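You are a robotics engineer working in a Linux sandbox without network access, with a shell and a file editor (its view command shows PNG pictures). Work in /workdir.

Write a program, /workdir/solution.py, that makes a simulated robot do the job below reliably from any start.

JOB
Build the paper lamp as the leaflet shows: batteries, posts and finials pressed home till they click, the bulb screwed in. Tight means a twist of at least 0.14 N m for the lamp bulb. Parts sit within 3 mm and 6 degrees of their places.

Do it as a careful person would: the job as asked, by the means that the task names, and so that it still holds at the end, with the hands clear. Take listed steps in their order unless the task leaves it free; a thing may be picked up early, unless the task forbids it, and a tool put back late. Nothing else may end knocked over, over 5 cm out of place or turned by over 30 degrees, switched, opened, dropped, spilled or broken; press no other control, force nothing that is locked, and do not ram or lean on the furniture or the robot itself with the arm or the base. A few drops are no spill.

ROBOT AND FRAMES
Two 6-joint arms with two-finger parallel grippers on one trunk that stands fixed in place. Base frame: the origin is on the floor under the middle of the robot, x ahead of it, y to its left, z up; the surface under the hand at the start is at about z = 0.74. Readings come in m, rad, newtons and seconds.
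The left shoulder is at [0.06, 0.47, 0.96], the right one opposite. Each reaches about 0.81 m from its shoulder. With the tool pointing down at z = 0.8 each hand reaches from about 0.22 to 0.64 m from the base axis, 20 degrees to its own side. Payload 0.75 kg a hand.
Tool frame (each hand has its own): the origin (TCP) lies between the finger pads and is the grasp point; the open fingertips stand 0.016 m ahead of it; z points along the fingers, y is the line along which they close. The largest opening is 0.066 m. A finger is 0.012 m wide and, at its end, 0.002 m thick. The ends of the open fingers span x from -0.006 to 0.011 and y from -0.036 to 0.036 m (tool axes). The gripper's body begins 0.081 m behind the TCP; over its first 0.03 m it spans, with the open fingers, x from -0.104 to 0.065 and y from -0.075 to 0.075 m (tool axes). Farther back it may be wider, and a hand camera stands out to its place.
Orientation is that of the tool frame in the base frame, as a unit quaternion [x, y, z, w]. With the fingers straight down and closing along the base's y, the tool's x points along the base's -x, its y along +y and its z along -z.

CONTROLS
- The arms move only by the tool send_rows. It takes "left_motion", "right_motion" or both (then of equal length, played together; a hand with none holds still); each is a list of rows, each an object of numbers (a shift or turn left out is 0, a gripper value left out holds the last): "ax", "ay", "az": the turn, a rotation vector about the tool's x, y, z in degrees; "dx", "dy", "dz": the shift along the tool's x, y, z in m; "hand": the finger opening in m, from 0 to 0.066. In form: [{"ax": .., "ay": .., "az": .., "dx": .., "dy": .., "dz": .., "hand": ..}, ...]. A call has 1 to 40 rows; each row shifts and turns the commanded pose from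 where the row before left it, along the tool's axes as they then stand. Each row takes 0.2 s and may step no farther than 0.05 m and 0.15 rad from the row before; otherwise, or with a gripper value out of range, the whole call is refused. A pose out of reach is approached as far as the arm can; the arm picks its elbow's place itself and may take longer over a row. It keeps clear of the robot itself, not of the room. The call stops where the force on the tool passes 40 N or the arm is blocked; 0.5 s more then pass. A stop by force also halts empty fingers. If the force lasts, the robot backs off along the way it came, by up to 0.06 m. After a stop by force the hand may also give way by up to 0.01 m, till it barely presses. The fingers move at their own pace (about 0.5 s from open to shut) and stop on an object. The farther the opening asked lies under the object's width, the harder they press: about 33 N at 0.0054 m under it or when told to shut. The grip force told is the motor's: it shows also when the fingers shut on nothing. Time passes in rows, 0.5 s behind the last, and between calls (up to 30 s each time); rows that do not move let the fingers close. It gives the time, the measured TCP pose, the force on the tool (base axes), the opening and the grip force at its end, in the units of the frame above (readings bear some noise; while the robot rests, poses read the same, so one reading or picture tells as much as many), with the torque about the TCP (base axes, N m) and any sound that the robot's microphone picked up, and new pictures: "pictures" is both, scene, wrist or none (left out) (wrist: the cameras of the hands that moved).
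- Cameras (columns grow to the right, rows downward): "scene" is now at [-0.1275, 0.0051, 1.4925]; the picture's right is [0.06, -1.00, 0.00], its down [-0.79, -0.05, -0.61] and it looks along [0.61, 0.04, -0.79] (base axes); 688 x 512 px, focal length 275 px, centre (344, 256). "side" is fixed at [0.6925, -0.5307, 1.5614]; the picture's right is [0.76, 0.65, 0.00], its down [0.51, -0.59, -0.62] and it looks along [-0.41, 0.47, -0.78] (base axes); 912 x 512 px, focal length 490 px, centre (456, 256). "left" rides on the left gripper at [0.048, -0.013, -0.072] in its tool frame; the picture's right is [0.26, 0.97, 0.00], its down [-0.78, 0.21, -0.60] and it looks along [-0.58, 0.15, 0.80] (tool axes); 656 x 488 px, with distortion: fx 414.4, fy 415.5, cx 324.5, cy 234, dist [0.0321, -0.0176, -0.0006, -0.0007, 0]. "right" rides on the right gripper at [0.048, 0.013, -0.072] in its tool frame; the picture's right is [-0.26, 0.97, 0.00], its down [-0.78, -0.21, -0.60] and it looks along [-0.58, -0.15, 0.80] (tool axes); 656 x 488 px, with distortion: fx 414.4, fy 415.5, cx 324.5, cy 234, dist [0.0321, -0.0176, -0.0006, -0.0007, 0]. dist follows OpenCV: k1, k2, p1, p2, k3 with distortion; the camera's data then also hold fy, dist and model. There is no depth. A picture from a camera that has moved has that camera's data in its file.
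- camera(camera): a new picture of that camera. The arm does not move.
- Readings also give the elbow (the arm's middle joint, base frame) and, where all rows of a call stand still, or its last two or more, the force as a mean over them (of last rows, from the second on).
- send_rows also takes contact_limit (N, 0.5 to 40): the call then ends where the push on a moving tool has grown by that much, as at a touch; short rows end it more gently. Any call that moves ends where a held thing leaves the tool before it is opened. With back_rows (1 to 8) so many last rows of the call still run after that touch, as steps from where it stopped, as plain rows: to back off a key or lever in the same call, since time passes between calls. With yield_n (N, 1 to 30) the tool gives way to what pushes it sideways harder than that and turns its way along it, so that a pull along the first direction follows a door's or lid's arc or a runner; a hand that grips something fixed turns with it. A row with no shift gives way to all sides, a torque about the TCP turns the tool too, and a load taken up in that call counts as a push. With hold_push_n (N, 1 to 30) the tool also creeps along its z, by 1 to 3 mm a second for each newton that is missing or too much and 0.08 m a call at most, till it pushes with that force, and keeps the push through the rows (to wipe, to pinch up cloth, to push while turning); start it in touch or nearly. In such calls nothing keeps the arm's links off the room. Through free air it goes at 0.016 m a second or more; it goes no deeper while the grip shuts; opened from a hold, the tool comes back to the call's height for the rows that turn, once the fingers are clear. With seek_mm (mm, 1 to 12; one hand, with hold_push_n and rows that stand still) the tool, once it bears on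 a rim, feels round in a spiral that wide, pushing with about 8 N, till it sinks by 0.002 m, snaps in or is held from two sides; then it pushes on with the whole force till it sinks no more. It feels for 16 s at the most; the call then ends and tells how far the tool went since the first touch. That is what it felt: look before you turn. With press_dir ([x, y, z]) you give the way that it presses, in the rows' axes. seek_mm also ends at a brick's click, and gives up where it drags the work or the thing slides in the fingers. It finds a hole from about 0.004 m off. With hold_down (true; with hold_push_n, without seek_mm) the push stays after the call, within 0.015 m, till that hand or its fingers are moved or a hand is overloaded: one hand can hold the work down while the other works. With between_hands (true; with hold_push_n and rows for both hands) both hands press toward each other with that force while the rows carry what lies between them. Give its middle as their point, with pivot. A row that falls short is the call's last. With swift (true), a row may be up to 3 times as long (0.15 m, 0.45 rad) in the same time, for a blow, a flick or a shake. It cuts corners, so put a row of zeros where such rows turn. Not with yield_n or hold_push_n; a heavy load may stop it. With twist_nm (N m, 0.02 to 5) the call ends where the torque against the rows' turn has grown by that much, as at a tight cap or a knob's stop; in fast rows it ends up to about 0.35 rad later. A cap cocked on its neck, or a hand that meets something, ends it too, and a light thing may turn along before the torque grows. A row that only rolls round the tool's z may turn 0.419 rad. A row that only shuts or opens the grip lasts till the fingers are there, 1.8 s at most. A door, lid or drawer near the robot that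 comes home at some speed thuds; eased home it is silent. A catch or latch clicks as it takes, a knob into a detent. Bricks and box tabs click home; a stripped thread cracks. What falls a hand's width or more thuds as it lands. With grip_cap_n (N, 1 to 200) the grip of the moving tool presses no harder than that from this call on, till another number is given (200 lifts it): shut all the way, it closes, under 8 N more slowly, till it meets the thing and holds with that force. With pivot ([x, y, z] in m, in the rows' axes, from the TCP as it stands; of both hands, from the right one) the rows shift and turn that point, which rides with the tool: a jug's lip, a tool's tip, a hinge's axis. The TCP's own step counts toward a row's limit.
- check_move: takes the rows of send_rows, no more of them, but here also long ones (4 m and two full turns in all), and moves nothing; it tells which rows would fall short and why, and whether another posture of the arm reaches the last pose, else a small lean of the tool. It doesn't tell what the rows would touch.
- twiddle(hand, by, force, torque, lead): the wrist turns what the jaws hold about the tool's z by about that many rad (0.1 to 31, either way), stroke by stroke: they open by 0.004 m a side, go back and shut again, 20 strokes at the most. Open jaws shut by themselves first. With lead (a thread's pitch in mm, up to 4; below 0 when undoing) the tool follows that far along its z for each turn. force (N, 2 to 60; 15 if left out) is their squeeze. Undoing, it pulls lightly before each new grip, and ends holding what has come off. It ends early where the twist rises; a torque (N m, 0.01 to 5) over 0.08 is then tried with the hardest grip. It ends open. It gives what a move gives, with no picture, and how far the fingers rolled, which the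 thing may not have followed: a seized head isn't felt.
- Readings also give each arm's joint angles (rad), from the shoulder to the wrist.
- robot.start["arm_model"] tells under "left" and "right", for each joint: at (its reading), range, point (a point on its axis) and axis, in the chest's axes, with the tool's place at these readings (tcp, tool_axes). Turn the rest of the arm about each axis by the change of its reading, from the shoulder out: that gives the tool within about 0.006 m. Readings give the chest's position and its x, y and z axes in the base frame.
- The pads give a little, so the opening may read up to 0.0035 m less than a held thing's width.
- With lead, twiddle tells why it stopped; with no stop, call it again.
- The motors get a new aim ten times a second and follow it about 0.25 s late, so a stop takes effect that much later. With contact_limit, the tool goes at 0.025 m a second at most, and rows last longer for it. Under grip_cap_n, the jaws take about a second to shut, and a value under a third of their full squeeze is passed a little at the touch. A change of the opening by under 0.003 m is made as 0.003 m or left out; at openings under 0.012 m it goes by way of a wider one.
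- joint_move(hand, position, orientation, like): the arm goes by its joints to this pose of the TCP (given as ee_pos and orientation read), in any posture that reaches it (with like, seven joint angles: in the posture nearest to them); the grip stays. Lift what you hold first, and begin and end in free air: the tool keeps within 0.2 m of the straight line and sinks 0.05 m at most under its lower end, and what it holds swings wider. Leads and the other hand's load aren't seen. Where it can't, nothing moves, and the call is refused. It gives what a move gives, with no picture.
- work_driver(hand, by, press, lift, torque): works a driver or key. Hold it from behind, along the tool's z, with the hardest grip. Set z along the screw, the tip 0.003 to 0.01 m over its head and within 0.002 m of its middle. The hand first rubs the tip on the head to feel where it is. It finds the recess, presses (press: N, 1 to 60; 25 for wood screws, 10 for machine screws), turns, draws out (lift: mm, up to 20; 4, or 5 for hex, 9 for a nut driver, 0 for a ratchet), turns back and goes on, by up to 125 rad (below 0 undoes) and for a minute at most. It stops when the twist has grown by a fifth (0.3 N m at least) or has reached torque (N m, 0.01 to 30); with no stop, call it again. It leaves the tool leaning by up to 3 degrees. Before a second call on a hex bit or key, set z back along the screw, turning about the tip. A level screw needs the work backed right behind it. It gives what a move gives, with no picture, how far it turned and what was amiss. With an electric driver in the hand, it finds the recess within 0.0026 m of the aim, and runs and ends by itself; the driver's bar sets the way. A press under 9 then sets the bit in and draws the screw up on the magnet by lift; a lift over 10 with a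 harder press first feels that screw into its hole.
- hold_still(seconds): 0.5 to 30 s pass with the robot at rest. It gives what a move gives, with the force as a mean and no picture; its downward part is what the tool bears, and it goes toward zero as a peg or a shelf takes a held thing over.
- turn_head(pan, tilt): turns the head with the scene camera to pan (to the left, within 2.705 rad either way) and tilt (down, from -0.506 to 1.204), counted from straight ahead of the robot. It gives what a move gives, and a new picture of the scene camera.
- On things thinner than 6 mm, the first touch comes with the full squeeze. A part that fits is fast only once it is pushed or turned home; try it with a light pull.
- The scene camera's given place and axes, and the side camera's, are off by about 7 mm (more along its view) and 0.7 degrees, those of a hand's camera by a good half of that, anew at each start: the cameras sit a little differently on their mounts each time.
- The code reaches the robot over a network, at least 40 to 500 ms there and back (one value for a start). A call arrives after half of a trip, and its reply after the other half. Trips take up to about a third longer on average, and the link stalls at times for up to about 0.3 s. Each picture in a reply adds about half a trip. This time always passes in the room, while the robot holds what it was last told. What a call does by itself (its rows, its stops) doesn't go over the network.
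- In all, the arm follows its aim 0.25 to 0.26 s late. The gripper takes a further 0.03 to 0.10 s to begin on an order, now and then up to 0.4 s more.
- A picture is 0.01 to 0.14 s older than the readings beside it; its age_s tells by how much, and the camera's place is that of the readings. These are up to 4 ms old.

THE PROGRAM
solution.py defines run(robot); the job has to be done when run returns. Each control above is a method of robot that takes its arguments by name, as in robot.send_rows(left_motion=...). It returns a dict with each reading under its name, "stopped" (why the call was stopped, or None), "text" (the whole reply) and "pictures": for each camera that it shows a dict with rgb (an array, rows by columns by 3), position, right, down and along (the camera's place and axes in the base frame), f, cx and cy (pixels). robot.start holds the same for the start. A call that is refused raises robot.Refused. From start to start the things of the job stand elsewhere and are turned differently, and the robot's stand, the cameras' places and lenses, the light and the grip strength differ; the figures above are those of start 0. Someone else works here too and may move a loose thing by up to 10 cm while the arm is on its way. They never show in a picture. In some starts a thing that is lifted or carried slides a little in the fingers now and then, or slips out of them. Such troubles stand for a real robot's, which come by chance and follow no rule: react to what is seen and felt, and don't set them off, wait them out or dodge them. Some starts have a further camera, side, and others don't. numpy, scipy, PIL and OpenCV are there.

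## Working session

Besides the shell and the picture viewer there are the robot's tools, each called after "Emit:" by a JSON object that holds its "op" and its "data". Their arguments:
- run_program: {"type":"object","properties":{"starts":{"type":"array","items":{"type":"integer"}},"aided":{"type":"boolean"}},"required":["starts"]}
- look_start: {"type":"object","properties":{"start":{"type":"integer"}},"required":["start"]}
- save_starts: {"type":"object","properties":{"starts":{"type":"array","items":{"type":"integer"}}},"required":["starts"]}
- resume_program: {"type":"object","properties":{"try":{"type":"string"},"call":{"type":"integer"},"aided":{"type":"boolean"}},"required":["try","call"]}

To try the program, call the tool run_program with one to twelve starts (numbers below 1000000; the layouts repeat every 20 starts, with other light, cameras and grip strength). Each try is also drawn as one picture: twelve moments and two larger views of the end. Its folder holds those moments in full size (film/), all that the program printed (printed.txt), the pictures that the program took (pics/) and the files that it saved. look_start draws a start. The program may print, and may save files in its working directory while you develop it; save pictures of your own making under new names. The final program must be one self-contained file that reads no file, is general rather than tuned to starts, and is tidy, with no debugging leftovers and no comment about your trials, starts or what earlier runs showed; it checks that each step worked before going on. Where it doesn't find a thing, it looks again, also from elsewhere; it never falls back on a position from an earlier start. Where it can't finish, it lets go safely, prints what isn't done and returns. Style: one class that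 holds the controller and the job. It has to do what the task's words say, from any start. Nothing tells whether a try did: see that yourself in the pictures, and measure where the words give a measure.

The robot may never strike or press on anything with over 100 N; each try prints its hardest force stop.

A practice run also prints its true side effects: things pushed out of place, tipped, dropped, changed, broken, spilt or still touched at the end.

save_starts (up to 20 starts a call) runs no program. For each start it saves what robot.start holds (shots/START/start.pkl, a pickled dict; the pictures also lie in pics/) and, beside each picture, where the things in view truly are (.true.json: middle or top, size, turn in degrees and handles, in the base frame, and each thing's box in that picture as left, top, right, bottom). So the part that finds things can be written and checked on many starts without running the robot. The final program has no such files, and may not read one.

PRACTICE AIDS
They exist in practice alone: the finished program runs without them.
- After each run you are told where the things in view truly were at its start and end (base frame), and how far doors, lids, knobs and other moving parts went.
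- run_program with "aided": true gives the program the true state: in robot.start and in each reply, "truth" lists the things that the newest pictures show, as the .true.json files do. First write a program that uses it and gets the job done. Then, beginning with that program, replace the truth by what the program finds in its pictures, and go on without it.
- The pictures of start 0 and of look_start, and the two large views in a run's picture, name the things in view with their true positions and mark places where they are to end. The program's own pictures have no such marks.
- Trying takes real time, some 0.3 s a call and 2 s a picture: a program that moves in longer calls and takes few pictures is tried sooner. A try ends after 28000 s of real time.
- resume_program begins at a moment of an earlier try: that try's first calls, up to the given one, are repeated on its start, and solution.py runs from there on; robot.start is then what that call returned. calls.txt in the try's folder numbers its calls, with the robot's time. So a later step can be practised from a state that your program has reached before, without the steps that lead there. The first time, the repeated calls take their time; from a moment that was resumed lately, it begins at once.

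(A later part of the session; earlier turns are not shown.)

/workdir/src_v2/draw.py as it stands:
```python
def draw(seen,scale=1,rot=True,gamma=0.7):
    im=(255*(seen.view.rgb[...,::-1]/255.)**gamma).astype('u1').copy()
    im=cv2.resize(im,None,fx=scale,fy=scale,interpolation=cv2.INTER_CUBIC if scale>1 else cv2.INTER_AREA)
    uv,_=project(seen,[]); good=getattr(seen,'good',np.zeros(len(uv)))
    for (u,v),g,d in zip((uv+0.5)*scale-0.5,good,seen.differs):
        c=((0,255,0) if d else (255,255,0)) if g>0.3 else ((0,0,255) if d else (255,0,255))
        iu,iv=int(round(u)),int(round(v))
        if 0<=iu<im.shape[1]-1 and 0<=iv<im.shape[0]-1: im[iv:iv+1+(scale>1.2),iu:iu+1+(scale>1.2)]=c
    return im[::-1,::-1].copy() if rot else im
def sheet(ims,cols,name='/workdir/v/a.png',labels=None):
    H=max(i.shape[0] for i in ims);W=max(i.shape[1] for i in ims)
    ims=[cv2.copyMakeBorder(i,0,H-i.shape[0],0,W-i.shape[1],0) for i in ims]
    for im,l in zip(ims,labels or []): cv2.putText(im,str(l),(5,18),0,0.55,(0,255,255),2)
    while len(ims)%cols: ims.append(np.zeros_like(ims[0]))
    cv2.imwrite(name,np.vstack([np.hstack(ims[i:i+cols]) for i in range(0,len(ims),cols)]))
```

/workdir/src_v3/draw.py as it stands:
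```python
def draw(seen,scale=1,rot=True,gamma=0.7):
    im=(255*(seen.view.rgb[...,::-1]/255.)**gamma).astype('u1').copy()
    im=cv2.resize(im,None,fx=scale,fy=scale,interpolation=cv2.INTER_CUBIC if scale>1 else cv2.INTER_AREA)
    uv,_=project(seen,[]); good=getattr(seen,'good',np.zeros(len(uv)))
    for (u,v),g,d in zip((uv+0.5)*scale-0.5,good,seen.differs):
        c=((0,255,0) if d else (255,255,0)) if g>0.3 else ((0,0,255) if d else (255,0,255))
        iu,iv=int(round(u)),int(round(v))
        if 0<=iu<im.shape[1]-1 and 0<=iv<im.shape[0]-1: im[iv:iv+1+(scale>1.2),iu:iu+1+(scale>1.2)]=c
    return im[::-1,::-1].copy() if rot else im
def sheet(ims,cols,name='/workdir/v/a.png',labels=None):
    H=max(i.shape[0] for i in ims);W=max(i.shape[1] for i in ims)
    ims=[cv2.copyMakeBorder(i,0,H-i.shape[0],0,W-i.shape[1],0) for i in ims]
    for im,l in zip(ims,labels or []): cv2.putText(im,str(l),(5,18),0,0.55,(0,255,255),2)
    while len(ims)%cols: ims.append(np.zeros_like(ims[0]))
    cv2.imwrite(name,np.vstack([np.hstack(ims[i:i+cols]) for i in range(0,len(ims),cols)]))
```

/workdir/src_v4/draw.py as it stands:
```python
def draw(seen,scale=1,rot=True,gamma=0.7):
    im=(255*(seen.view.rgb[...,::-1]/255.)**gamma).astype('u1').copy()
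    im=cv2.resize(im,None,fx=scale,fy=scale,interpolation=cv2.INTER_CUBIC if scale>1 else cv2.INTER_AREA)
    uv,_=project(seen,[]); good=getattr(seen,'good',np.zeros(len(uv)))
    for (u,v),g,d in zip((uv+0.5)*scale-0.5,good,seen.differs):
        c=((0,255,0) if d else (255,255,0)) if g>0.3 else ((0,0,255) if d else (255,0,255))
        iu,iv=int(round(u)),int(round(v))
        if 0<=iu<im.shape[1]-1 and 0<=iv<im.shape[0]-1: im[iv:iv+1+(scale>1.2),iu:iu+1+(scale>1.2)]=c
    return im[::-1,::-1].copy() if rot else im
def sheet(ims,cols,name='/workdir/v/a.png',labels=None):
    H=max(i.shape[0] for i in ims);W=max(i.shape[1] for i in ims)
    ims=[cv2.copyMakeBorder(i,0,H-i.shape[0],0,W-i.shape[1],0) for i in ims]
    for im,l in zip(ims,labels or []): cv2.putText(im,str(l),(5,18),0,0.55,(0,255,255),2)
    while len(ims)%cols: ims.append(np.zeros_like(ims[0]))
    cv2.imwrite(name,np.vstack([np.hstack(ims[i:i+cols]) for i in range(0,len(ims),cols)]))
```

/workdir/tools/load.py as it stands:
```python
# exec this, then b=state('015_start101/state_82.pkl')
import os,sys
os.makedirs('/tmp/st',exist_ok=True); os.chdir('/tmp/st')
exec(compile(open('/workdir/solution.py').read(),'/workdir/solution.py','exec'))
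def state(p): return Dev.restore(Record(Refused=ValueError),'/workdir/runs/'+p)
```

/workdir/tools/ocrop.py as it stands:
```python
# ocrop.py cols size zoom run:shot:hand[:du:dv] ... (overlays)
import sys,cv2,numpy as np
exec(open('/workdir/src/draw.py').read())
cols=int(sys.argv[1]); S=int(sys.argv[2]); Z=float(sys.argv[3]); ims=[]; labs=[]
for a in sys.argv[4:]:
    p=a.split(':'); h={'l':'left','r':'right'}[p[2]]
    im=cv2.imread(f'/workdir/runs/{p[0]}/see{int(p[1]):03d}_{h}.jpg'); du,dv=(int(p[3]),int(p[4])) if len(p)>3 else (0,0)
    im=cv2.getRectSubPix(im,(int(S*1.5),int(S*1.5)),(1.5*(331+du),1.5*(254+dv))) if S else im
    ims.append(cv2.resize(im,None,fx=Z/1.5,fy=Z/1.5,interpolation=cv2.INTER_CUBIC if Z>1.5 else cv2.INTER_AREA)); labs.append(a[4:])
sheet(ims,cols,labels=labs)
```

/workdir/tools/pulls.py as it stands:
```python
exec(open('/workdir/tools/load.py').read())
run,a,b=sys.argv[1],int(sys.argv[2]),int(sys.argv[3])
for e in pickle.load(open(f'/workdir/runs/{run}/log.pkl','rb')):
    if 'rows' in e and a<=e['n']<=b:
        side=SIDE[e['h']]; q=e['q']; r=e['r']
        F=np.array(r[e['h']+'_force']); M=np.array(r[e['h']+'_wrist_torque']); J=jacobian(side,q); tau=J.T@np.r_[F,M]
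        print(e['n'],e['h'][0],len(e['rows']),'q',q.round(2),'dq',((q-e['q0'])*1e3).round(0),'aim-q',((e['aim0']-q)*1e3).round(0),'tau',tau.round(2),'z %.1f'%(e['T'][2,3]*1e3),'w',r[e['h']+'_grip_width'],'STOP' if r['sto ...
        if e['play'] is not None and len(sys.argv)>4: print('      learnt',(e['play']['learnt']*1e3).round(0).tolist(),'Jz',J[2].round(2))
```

```bash
cd /workdir && python3 tools/ocrop.py 4 0 0.62 020_start149:119:r 020_start149:121:r 020_start149:122:l 020_start149:122:r 020_start151:118:r 020_start151:120:r 020_start151:121:l 020_start151:124:l; python3 tools/pulls.py 020_start149 481 488 | cut -c1-230;  python3 tools/pulls.py 020_start151 486 506 | cut -c1-230
```

```text
481 r 5 q [0.68 0.37 1.55 0.08 1.45 0.69] dq [ -0. -19. -32.  -0.  50.   3.] aim-q [  4. -38. -22.  -3.  10.   9.] tau [ 0.02  3.37  2.24 -0.13 -0.47 -0.03] z 171.4 w 0.0035 
483 r 26 q [0.88 0.26 1.29 0.14 1.47 2.47] dq [ 206. -108. -263.   59.   26. 1783.] aim-q [  1. -38.  -7.  -4.  -1.  -3.] tau [-1.32 -0.98 -6.07 -0.07 -4.2   0.01] z 296.2 w 0.0035 
484 r 1 q [0.88 0.26 1.29 0.14 1.47 2.47] dq [ 1. -4.  6. -0. -5. -2.] aim-q [ -2. -13. -21.   2.   8.   2.] tau [ 0.58  1.32  2.   -0.01  0.9  -0.03] z 296.2 w 0.0035 
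486 l 19 q [ 1.02  0.65  0.4   0.22  1.68 -0.53] dq [  272.  1108. -1354.   222.    28.  -929.] aim-q [   4.  159. -410.   12.  198.   45.] tau [-1.63 -2.33 -4.18 -0.22 -4.61  0.03] z 378.2 w 0.0199 
486 r 5 q [0.69 0.37 1.56 0.08 1.43 0.67] dq [ -1. -23. -26.   0.  49.   9.] aim-q [ -2. -38. -22.  -1.  13.   4.] tau [ 0.22  3.    2.14  0.04 -0.33 -0.05] z 170.8 w 0.0035 
488 r 26 q [0.89 0.25 1.31 0.15 1.44 2.43] dq [ 198. -119. -254.   72.   19. 1762.] aim-q [  2. -36.  -8.  -0.   3.   3.] tau [-1.   -0.5  -5.07 -0.   -3.68  0.  ] z 297.9 w 0.0035 
489 r 1 q [0.89 0.25 1.31 0.15 1.44 2.43] dq [ 0. -1.  1. -1. -2.  0.] aim-q [ -0. -19. -14.  -0.   7.   2.] tau [-0.15 -1.05 -3.8   0.31 -2.29  0.  ] z 297.9 w 0.0035 
492 l 49 q [ 0.97  0.97  1.53  2.72  1.71 -2.75] dq [  220.  1422.  -214.  2715.    50. -3151.] aim-q [-11.   9. -27.  20.  -1.   1.] tau [ 2.92 -5.65 -1.14 -1.11  3.12 -0.06] z 220.4 w 0.0189 
495 l 5 q [ 0.97  1.04  1.36  2.72  1.63 -2.71] dq [  -0.   74. -175.    5.  -82.   44.] aim-q [-10. -12. -37.  18.  -9.  16.] tau [ 3.46 -3.    1.21 -1.73  5.35 -0.17] z 219.1 w 0.0185 
498 l 5 q [ 0.96  1.06  1.25  2.69  1.54 -2.65] dq [  -6.   17. -108.  -31.  -98.   55.] aim-q [-11. -19. -53.  10.  -0.   6.] tau [ 3.97 -0.05  2.81 -1.73  5.17  0.05] z 228.7 w 0.0185 
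499 l 3 q [ 0.96  1.06  1.25  2.69  1.54 -2.65] dq [-1.  2. -8. -0.  2.  2.] aim-q [-12. -73. -47.  21.   6.  -3.] tau [ 2.99 11.54  7.78 -2.07 -0.45  0.09] z 230.6 w 0.0185 
500 l 3 q [ 0.96  1.06  1.24  2.69  1.54 -2.65] dq [-0.  0. -4.  2.  2.  0.] aim-q [-13. -83. -44.  21.   6.  -6.] tau [ 2.71 14.01  8.84 -2.29 -1.25  0.03] z 232.2 w 0.0185 
501 l 1 q [ 0.96  1.06  1.24  2.69  1.54 -2.66] dq [-1.  0. -6.  2.  2. -6.] aim-q [-12. -83. -38.  20.   4.  -0.] tau [ 2.27 13.48  8.55 -2.07 -0.82  0.04] z 234.5 w 0.0 
502 l 1 q [ 0.96  1.06  1.24  2.69  1.54 -2.66] dq [ 0. -0. -0. -0.  0. -1.] aim-q [-10. -50. -25.  16.   3.   0.] tau [ 1.08  9.04  5.23 -0.82 -1.69  0.  ] z 234.8 w 0.0 
503 l 2 q [ 0.96  1.06  1.24  2.69  1.55 -2.66] dq [ 6.  0.  0. -2.  6. -4.] aim-q [-16. -50. -25.  18.  -3.   4.] tau [ 2.1   7.81  4.79 -1.13 -0.95 -0.03] z 235.3 w 0.0185 
504 l 5 q [ 0.95  1.06  1.34  2.65  1.67 -2.69] dq [-18.   1.  98. -38. 119. -28.] aim-q [-30. -18.  -6.  20.   0.  -7.] tau [ 3.65  2.04  0.49 -0.74 -1.98 -0.01] z 215.6 w 0.0189 
505 r 43 q [0.86 0.35 0.93 0.11 1.73 2.47] dq [  -9.  121. -373.   -9.  302.   40.] aim-q [ -218.   -19.   615.  1711.  -748. -1304.] tau [-1.94 -4.64 -6.77 -0.45 -3.77  0.06] z 364.7 w 0.0035 STOP
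506 r 40 q [0.65 0.33 1.54 1.82 0.99 1.16] dq [ -212.   -14.   617.  1705.  -737. -1309.] aim-q [ -6.  -6.  -1.   7. -11.   4.] tau [ 0.15 -2.95 -2.69  0.9  -0.11 -0.06] z 390.5 w 0.0035 
```

View /workdir/v/a.png

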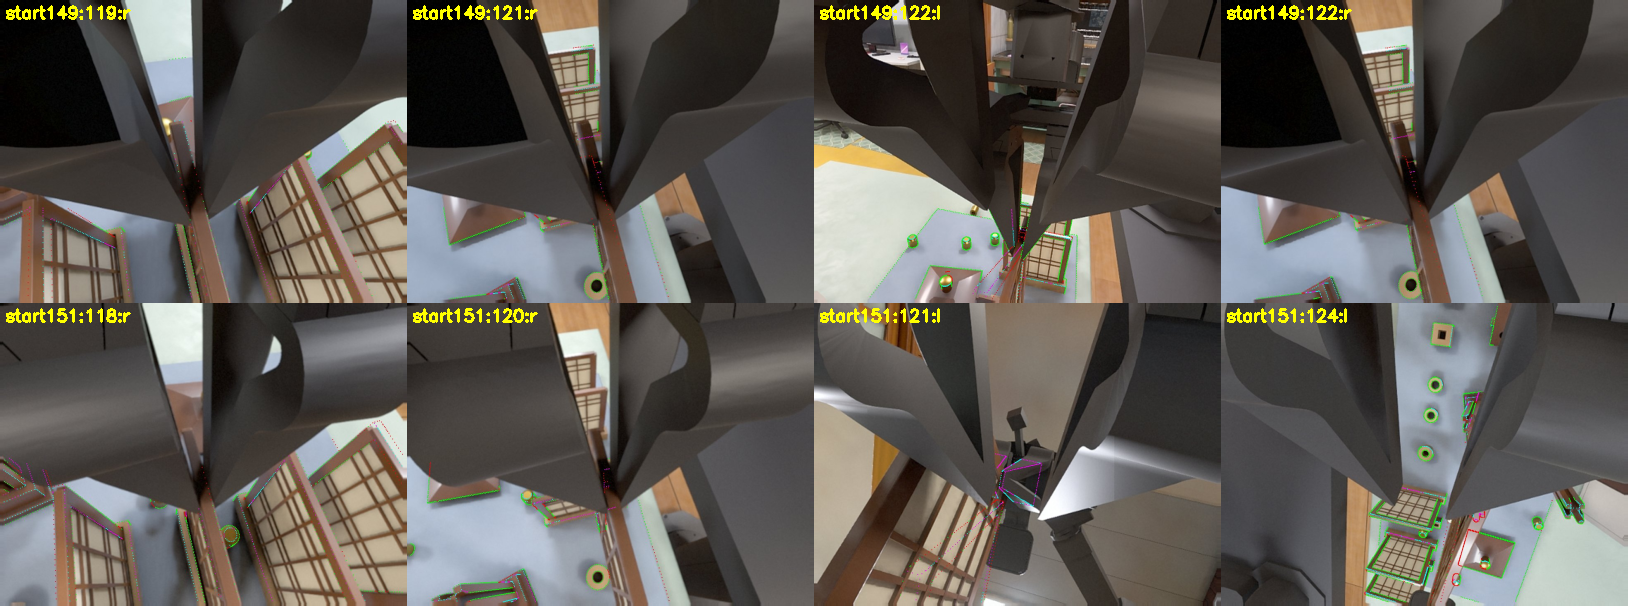

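```bash
cd /workdir && L(){ awk -F'[][ ]' -v a=$2 -v b=$3 '$2>=a && $2<=b' runs/020_start$1/dev.txt | grep -v CHECKPOINT | cut -c1-${4:-200}; }; grep -E "TAKE|STEP|SETBACK|DONE|ROOM|AGAIN|stopped|heard|\] base [^s]" runs/020_start158/dev.txt | cut -c1-170 | head -32; L 158 370 420 170 | grep -v rival | uniq
```

```text
[47 82] ROOM [0.     0.     0.0001] [ 0.     0.    -0.276] 0.3579
[63 110] base [ 0.0003 -0.0004  0.0002] [ 0.     -0.0001 -0.2787]
[63 110] TAKE battery [-0.1834 -0.0438  0.0074] right z [0.9996 0.     0.0292] at [-0.0005  0.      0.025 ] lay_down -0.4285
[75 141] STEP lay_down right -1.3 
[84 164] TAKE battery [ 0.0152 -0.323   0.0077] right z [ 0.8415  0.     -0.5403] at [-0.0004  0.      0.0403] put_in 3.468
[95 184] STEP put_in right 1.622 0
[130 226] REPLY send_rows heard: snap
[138 232] DONE battery
[138 232] TAKE battery [-0.165   0.1103  0.0069] right z [ 0.9519 -0.2551 -0.17  ] at [-0.0005  0.0001  0.0411] lay_down -0.8866
[150 260] STEP lay_down right -1.234 
[158 278] TAKE battery [ 0.0132 -0.3187  0.0072] right z [ 0.7566 -0.2027 -0.6216] at [-0.0004  0.0001  0.0403] put_in 3.694
[169 296] STEP put_in right 1.862 0
[190 326] REPLY send_rows heard: snap
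[198 332] DONE battery
[198 332] TAKE bulb [-0.1557  0.117   0.0055] left z [ 0.8128 -0.2178 -0.5403] at [ 0.0016 -0.0004  0.0479] put_in 3.738
[209 356] STEP put_in left 2.049 0
[317 559] DONE bulb
[317 559] TAKE post [-0.155   0.1501  0.001 ] right z [ 0.      0.7833 -0.6216] at [0.     0.0031 0.0475] put_in 3.643
[327 581] STEP put_in right 2.04 0
[345 607] REPLY send_rows heard: snap
[353 613] DONE post
[353 613] TAKE post [-0.155  0.345  0.001] left z [-0.7174  0.     -0.6967] at [-0.0029  0.      0.0672] put_in 3.599
[364 641] STEP put_in left 1.787 0
[389 685] REPLY send_rows stopped in row 6 (left hand): the held thing left the tool; the commanded pose is now the measured one
[390 686] SETBACK the post slipped out of the jaws
[442 797] TAKE post [-0.1549  0.2152  0.0014] left z [ 0.      0.7174 -0.6967] at [0.     0.0029 0.0672] put_in 3.696
[455 824] STEP put_in left 1.815 0
[460 836] SETBACK the base is not where it was
[464 855] base [0.0071 0.0033 0.0005] [-0.0004 -0.0012 -0.3547]
[464 855] STEP put_in left -2.572 0
[471 878] SETBACK the base is not where it was
[474 894] base [0.0149 0.0027 0.0005] [-0.0004 -0.0012 -0.4274]
[370 660] see 89 l [0.4, 0.1, 0.1, -0.3, 0.0, -0.2] r [0.2, -0.4, 0.4, -0.4, -0.7, -0.9] 0.77/1327 post 0.62/384 [0.2, 0.1, 0.1, 4.3, 1.6, -3.6]
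[370 660] base share 0.6854 174.2
[370 660] misfit post [ 0.3 -0.1 38.4] [ 4.  2. -8.]
[373 663] see 90 l [0.0, 0.1, 0.1, -0.1, -0.2, -0.2] r [0.1, -0.1, 0.1, -0.1, -0.4, -0.3] 0.77/1273 post 0.63/392 [-0.0, 0.1, -0.1, 0.8, 0.3, -1.0]
[373 663] misfit post [-1.1 -0.9 26.7] [ 5. 11. -6.]
[376 668] see 91 l [0.2, 0.2, 0.1, -0.1, 0.2, -0.6] r [-0.0, -0.0, 0.1, -0.2, -0.3, -0.0] 0.77/1192 post 0.62/369 [0.1, 0.0, 0.1, -1.2, -3.5, 0.1]
[376 668] misfit post [ 0.8 -1.6 13.4] [ 2.  8. -3.]
[377 671] pressed 5 [2.4, -2.6, 5.8] [-0.49, -0.37, -0.28] False
[380 672] see 92 l [0.1, 0.1, -0.0, -0.1, 0.2, -0.2] r [0.0, 0.0, 0.1, -0.2, -0.1, 0.1] 0.78/1000 post 0.57/262 [-7.2, -0.0, -0.3, -0.0, 106.4, -0.9]
[380 672] misfit post [-0.2 -2.4  4.3] [  8. 107.  -3.]
[381 676] pressed 12 [7.9, -8.0, 16.9] [-0.39, -0.22, -0.19] False
[384 677] see 93 l [0.1, 0.1, 0.1, -0.1, 0.2, -0.2] r [0.0, -0.0, 0.0, -0.1, -0.1, -0.0] 0.78/994 post 0.56/258 [-0.2, 0.1, 0.2, 0.7, -0.3, 0.5]
[384 677] misfit post [ 0.1 -2.7  4.5] [ 20. 114.  -4.]
[385 680] pressed 16.2 [14.1, -14.7, 19.6] [-0.16, -0.31, -0.1] False
[388 682] see 94 l [0.1, 0.1, -0.0, -0.1, 0.6, -0.0] r [0.1, -0.0, 0.0, -0.2, -0.1, 0.1] 0.75/1019 post 0.49/281 [-1.9, 0.0, 0.1, 0.9, -5.2, 0.8]
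[388 682] misfit post [-0.2 -2.6  1.2] [ 30. 110.  -6.]
[389 685] REPLY send_rows stopped in row 6 (left hand): the held thing left the tool; the commanded pose is now the measured one
[389 685] pressed 20.4 [-3.7, 5.2, 1.8] [-0.23, -0.15, -0.25] False
[390 686] SETBACK the post slipped out of the jaws
[396 696] see 95 l [-0.0, 0.7, -0.1, -0.6, -0.7, -0.3] 0.74/981
[396 696] guesses post [ 0.1029 -0.2301  0.0099] False [0. 1. 0.] 85 0.14 [-0. -1. -0.] 85 0.18
[396 696] guesses post [ 0.103  -0.0524  0.0059] False [-0. -1.  0.] 83 0.18 [0. 1. 0.] 78 0.15
[398 699] see 96 l [-0.1, 0.4, -0.1, 0.2, -0.7, -0.7] 0.83/828
[400 708] see 97 l [0.4, 0.4, 0.2, 0.7, -0.3, -0.8] 0.67/1228
[402 712] see 98 l [0.5, 0.2, 0.1, -0.2, 0.9, 0.0] 0.88/462
[406 727] see 99 r [0.5, 0.2, -0.3, -1.4, 1.1, 0.1] 0.86/837
[408 730] see 100 r [0.2, -0.0, -0.3, -0.1, 0.1, -0.6] 0.81/918
[410 733] see 101 r [0.2, -0.3, 0.2, 0.3, 0.1, 0.2] 0.82/769
[412 738] see 102 r [0.6, 0.0, -0.2, -1.0, 1.1, -0.2] 0.87/370
[414 741] see 103 r [0.2, -0.1, -0.2, 1.1, 0.6, -0.1] 0.92/462
[416 745] see 104 l [0.7, 0.1, 0.1, -0.5, -0.7, 0.4] 0.86/976
[418 750] see 105 l [-0.0, 0.2, 0.1, -0.1, -0.4, -1.0] 0.79/804
[420 752] see 106 l [0.2, 0.4, -0.2, -0.1, 0.6, -1.1] 0.76/537
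```

```bash
cd /workdir && python3 tools/ocrop.py 4 0 0.62 020_start158:91:l 020_start158:92:l 020_start158:94:l 020_start158:95:l 020_start158:91:r 020_start158:92:r 020_start158:94:r 020_start158:97:l; python3 tools/pulls.py 020_start158 371 390 | cut -c1-230
```

```text
371 l 5 q [ 0.81  0.79  1.22 -0.76  0.53 -2.03] dq [  2.  25.  -3. -46. -16.  51.] aim-q [ 0. -9. -2. -6. -6.  7.] tau [-0.74 -1.51  0.9   0.1   1.04  0.06] z 112.4 w 0.0191 
374 l 11 q [ 0.81  0.81  1.24 -0.81  0.51 -1.98] dq [  4.  24.   2. -39. -11.  45.] aim-q [-0.  1.  2.  9. -0. -7.] tau [ 0.13 -4.67 -3.65 -0.45 -0.68  0.11] z 98.9 w 0.0191 
377 l 6 q [ 0.81  0.81  1.27 -0.83  0.49 -1.94] dq [  3.   6.  15. -10.  -8.  21.] aim-q [ -7.  -1.   9.  14.   9. -17.] tau [ 0.55 -4.78 -3.86 -0.55 -1.45  0.06] z 90.2 w 0.0191 
378 l 1 q [ 0.81  0.81  1.27 -0.84  0.49 -1.94] dq [-0. -2.  4. -7. -4.  8.] aim-q [ -3. -23.   7.   5.   0.  -4.] tau [ 1.49 -2.6  -6.27 -0.68 -2.81  0.12] z 90.2 w 0.0191 
381 l 6 q [ 0.81  0.8   1.29 -0.86  0.47 -1.91] dq [ 0. -2.  6. -7. -7. 14.] aim-q [ -3.  37.  30.  20.  13. -10.] tau [  0.82 -12.65 -10.19  -1.41  -2.9    0.08] z 89.9 w 0.0191 
382 l 2 q [ 0.81  0.8   1.3  -0.87  0.47 -1.9 ] dq [ -0.  -1.   3. -10.  -3.  12.] aim-q [ -3. -23.   8.   8.  -1.  -8.] tau [ 1.34 -2.18 -5.25 -0.49 -2.33  0.07] z 90.1 w 0.0191 
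385 l 6 q [ 0.81  0.79  1.31 -0.89  0.46 -1.87] dq [  2.   4.   4. -10.  -6.  15.] aim-q [ -5.  47.  39.  27.  13. -11.] tau [  1.43 -15.41 -13.81  -2.02  -3.94  -0.03] z 86.6 w 0.0192 
386 l 2 q [ 0.81  0.79  1.32 -0.9   0.45 -1.86] dq [-1. -1.  3. -5. -4. 11.] aim-q [ -2. -23.   8.   3.   1.  -7.] tau [ 2.54 -1.26 -5.12 -0.49 -2.54  0.03] z 86.5 w 0.0191 
389 l 6 q [ 0.82  0.82  1.38 -0.9   0.44 -1.83] dq [ 8. 38. 47.  9. -3. 13.] aim-q [-11.  27.   4.  12.  11.  -9.] tau [-0.71 -0.32  1.15 -0.    0.56 -0.07] z 44.2 w 0.0 STOP
390 l 1 q [ 0.82  0.82  1.38 -0.92  0.43 -1.82] dq [  0.  -1.   5. -17.  -5.  17.] aim-q [ -3. -23.   7.  15.   2. -13.] tau [ 1.13 -1.55 -3.95 -0.37 -1.77  0.07] z 44.2 w 0.0 
```

View /workdir/v/a.png

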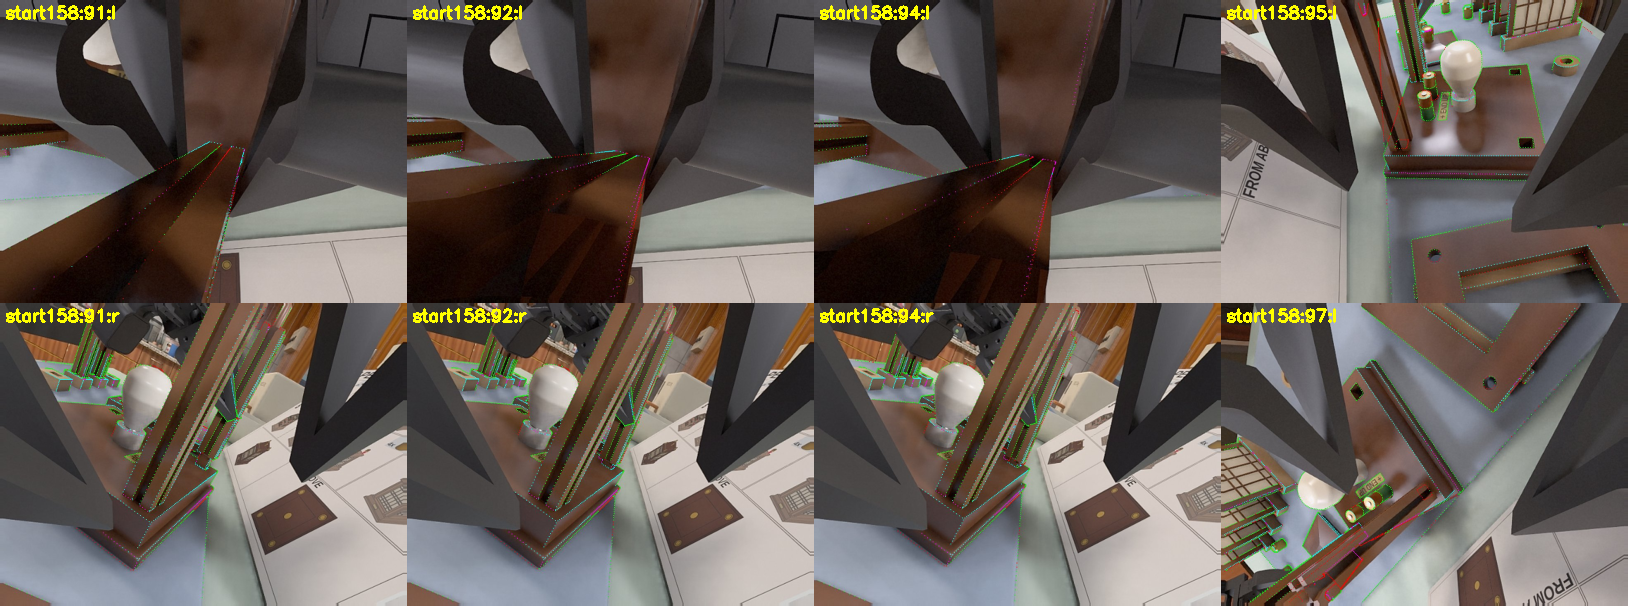

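```bash
cd /workdir && L(){ awk -F'[][ ]' -v a=$2 -v b=$3 '$2>=a && $2<=b' runs/020_start$1/dev.txt | grep -v CHECKPOINT | cut -c1-${4:-200}; }; grep -E "TAKE|STEP|SETBACK|DONE|ROOM|AGAIN|stopped|\] base [^s]" runs/020_start174/dev.txt | cut -c1-150 | uniq -f2 | sed -n '10,22p'; grep -E "stroke|misfit bulb" runs/020_start174/dev.txt | uniq -f2 | awk '/stroke/{print $1,$4,$5,m,$(NF-5),$(NF-2),$(NF-1),$NF} /misfit/{m=$0; sub(/.*bulb /,"",m)}' | head -60
```

```text
[142 286] TAKE battery [-0.006   0.3848  0.0071] left z [ 0.7833  0.     -0.6216] at [-0.0004  0.      0.0403] put_in 2.913
[154 310] STEP put_in left 1.638 0
[218 387] DONE battery
[218 387] TAKE bulb [-0.1861 -0.0267  0.0192] left z [ 0.8534  0.4927 -0.17  ] at [0.0017 0.001  0.0487] lay_down -0.481
[228 416] STEP lay_down left -0.8701 
[236 437] TAKE bulb [0.0276 0.39   0.0059] left z [ 0.489   0.2823 -0.8253] at [0.001  0.0006 0.0473] put_in 4.162
[246 460] STEP put_in left 2.071 0
[531 974] SETBACK the bulb does not get tight
[2401 4142] SETBACK a straight way is out of reach
[2426 4186] DONE bulb
[2426 4186] TAKE post [-0.1551  0.3451  0.0011] left z [-0.     -0.8415 -0.5403] at [-0.     -0.0034  0.1078] put_in 1.954
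[2438 4215] STEP put_in left 1.299 0
[2466 4263] DONE post
[268 15 0.1388 [ 0.3 -0.1  8.2] [-2. -2. -0.] q2 [-0.0007 -0.0004] 0.3669
[275 15 0.126 [ 0.4 -0.1  7.5] [-2. -4.  0.] q2 [-0.0007 -0.0004] 0.3678
[284 15 0.1414 [ 0.5 -0.1  6.6] [-2. -6.  0.] q2 [-0.0007 -0.0003] 0.3672
[291 15 -0.07427 [ 0.5 -0.1  5.8] [-3. -7.  0.] q2 [-0.0009 -0.0001] 0.3665
[300 15 0.1256 [ 0.6 -0.1  4.9] [-3. -8.  1.] q2 [-0.0007 0.0007] 0.361
[309 15 0.1934 [ 0.6 -0.1  4. ] [-3. -9.  1.] q2 [-0.0007 0.0013] 0.3607
[318 15 0.1701 [ 0.7 -0.1  3.1] [ -3. -10.   1.] q2 [-0.0009 0.0015] 0.3603
[325 15 0.08903 [ 0.7 -0.1  2.1] [ -3. -11.   1.] q2 [-0.0009 0.0015] 0.3604
[334 15 0.107 [ 0.7 -0.1  1.3] [ -3. -12.   1.] q2 [-0.0008 0.0018] 0.3578
[342 8 0.06674 [ 0.7 -0.1  0.4] [ -3. -13.   1.] q2 [-0.0007 0.0016] 0.3582
[349 8 0.246 [ 0.8 -0.1  0. ] [ -2. -14.   1.] q2 [-0.0009 0.0018] 0.358
[356 8 0.2808 [ 0.8 -0.1 -0.1] [ -2. -14.   1.] q2 [-0.0009 0.0017] 0.3573
[363 8 0.2302 [ 0.8 -0.1 -0.1] [ -2. -15.   1.] q2 [-0.0009 0.0017] 0.3571
[370 8 0.2334 [ 0.8 -0.1 -0.1] [ -2. -15.   1.] q2 [-0.0008 0.0017] 0.3568
[377 8 0.2791 [ 0.9 -0.1 -0.1] [ -2. -15.   1.] q2 [-0.0008 0.0017] 0.3565
[384 8 0.2201 [ 0.9 -0.1 -0.1] [ -2. -16.   1.] q2 [-0.0008 0.0016] 0.3559
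[391 8 0.2182 [ 0.9 -0.1 -0.1] [ -2. -16.   1.] q2 [-0.0008 0.0017] 0.355
[398 8 0.2231 [ 0.9 -0.1 -0.1] [ -2. -16.   1.] q2 [-0.0008 0.0015] 0.3552
[405 8 0.2736 [ 0.9 -0.1 -0.1] [ -2. -17.   1.] q2 [-0.0008 0.0016] 0.3542
[412 8 0.2321 [ 0.9 -0.1 -0.1] [ -2. -17.   1.] q2 [-0.0009 0.0016] 0.3535
[419 8 0.181 [ 0.9 -0.1 -0.1] [ -2. -17.   1.] q2 [-0.001 0.0017] 0.3526
[426 8 0.199 [ 0.9 -0.1 -0.1] [ -2. -17.   1.] q2 [-0.001 0.0018] 0.352
[434 8 0.1928 [ 1.  -0.1 -0.1] [ -2. -17.   1.] q2 [-0.001 0.0017] 0.3515
[441 8 0.2054 [ 1.  -0.1 -0.1] [ -2. -17.   1.] q2 [-0.001 0.0017] 0.3509
[448 8 0.2357 [ 1.  -0.1 -0.1] [ -2. -18.   1.] q2 [-0.001 0.0016] 0.351
[455 8 0.199 [ 1.  -0.1 -0.1] [ -2. -18.   1.] q2 [-0.0011 0.0016] 0.35
[462 8 0.1962 [ 1.  -0.1 -0.1] [ -2. -18.   1.] q2 [-0.0009 0.0017] 0.35
[469 8 0.24 [ 1.  -0.1 -0.1] [ -2. -18.   1.] q2 [-0.001 0.0016] 0.3493
[476 8 0.2408 [ 1.  -0.1 -0.1] [ -2. -18.   1.] q2 [-0.0009 0.0014] 0.3493
[483 8 0.2274 [ 1.  -0.1 -0.1] [ -2. -18.   1.] q2 [-0.0009 0.0014] 0.3489
[490 8 0.1533 [ 1.  -0.1 -0.1] [ -2. -18.   1.] q2 [-0.0009 0.0014] 0.3477
[497 8 0.2246 [ 1.  -0.1 -0.2] [ -2. -18.   1.] q2 [-0.001 0.0016] 0.3479
[504 8 0.2205 [ 1.  -0.1 -0.1] [ -2. -18.   1.] q2 [-0.001 0.0017] 0.3472
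[511 8 0.2278 [ 1.  -0.1 -0.2] [ -2. -19.   1.] q2 [-0.0013 0.0018] 0.3456
[518 8 0.2511 [ 1.  -0.1 -0.1] [ -2. -19.   1.] q2 [-0.0012 0.0017] 0.3449
[525 8 0.2262 [ 1.  -0.1 -0.1] [ -3. -19.   1.] q2 [-0.0012 0.0018] 0.3445
[541 8 0.2516 [0.1 0.  0.1] [-0. -3.  0.] q2 [-0.0012 0.0016] 0.3442
[548 8 0.2481 [ 0.2 -0.   0. ] [-0. -4.  0.] q2 [-0.001 0.0014] 0.3438
[555 8 0.2898 [ 0.3 -0.  -0. ] [-0. -6.  0.] q2 [-0.001 0.0013] 0.3431
[562 8 0.2663 [ 0.4 -0.   0. ] [-0. -7.  0.] q2 [-0.001 0.0013] 0.3426
[569 8 0.2498 [ 0.5 -0.   0. ] [ 0. -9.  0.] q2 [-0.001 0.0012] 0.3421
[576 8 0.2906 [ 0.6 -0.  -0. ] [ -0. -11.   0.] q2 [-0.0009 0.0013] 0.3415
[583 8 0.3299 [ 0.6 -0.   0. ] [ -0. -12.   0.] q2 [-0.001 0.0012] 0.3409
[590 8 0.2209 [ 0.7 -0.  -0. ] [ -0. -12.   0.] 0.9839 0.001 ] 0.3405
[597 8 0.2296 [ 0.7 -0.  -0. ] [ -0. -13.   0.] q2 [-0.001 0.001] 0.3395
[604 8 0.2642 [ 0.7 -0.  -0. ] [ -0. -14.   0.] q2 [-0.0009 0.0008] 0.339
[611 8 0.2672 [ 0.8 -0.  -0. ] [ -1. -15.   0.] q2 [-0.0009 0.0009] 0.3383
[618 8 0.2595 [ 0.8 -0.  -0. ] [ -1. -15.   0.] q2 [-0.0008 0.0009] 0.3376
[625 8 0.2845 [ 0.8 -0.   0. ] [ -1. -16.   0.] q2 [-0.0008 0.0008] 0.3378
[632 8 0.2638 [ 0.9 -0.  -0.1] [ -1. -16.   0.] 0.9826 0.001 ] 0.3376
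[639 8 0.3337 [ 0.9 -0.1 -0. ] [ -1. -17.   0.] 0.9887 0.001 ] 0.3368
[646 8 0.3072 [ 0.9 -0.1 -0.1] [ -1. -17.   0.] q2 [-0.0011 0.0011] 0.3365
[653 8 0.2403 [ 0.9 -0.1 -0.1] [ -1. -17.   0.] q2 [-0.001 0.0011] 0.3361
[660 8 0.2717 [ 0.9 -0.1 -0.1] [ -1. -18.   0.] 0.989 0.001 ] 0.3356
[667 8 0.3504 [ 0.9 -0.1 -0. ] [ -1. -18.   0.] q2 [-0.0008 0.0007] 0.3347
[674 8 0.277 [ 1.  -0.1 -0. ] [ -1. -18.   0.] q2 [-0.0008 0.0008] 0.3343
[681 8 0.2011 [ 1.  -0.1 -0. ] [ -1. -19.   0.] q2 [-0.0008 0.0007] 0.3332
[688 8 0.2468 [ 1.  -0.1 -0.1] [ -2. -19.   0.] q2 [-0.0007 0.0005] 0.3328
[695 8 0.2742 [ 1.  -0.1 -0.1] [ -2. -19.   0.] q2 [-0.0008 0.0005] 0.3322
[702 8 0.2447 [ 1.  -0.1 -0.1] [ -2. -19.   0.] q2 [-0.0008 0.0005] 0.3317
```

```bash
cd /workdir; ls; wc -l src/*.py; cat build.sh
```

```text
ba.pkl
build.sh
lag.pkl
pics
runs
shots
solution.py
src
src_v1
src_v2
src_v3
src_v4
start0
tools
v
   636 src/core.py
    71 src/dev.py
    15 src/draw.py
    18 src/exp1.py
    31 src/exp10.py
    17 src/exp11.py
     2 src/exp12.py
    10 src/exp13.py
    36 src/exp2.py
    26 src/exp3.py
   128 src/exp4.py
    19 src/exp5.py
    82 src/exp6.py
    26 src/exp7.py
    14 src/exp8.py
    17 src/exp9.py
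    60 src/explib.py
     1 src/full.py
   678 src/job.py
   180 src/kin.py
    50 src/kin0.py
   206 src/model.py
    38 src/model0.py
    24 src/shapes0.py
    12 src/t1.py
   345 src/vision.py
   325 src/vision0.py
    59 src/ways.py
  3126 total
#!/bin/bash
# build.sh exp -> solution.py with dev harness
cd /workdir/src; cat kin.py vision.py model.py ways.py core.py $( [ -f job.py ] && echo job.py ) draw.py dev.py $(for f in "$@"; do echo $f.py; done) > ../solution.py; python3 -c "import ast;ast.parse(open('../solution.py').read())"
```

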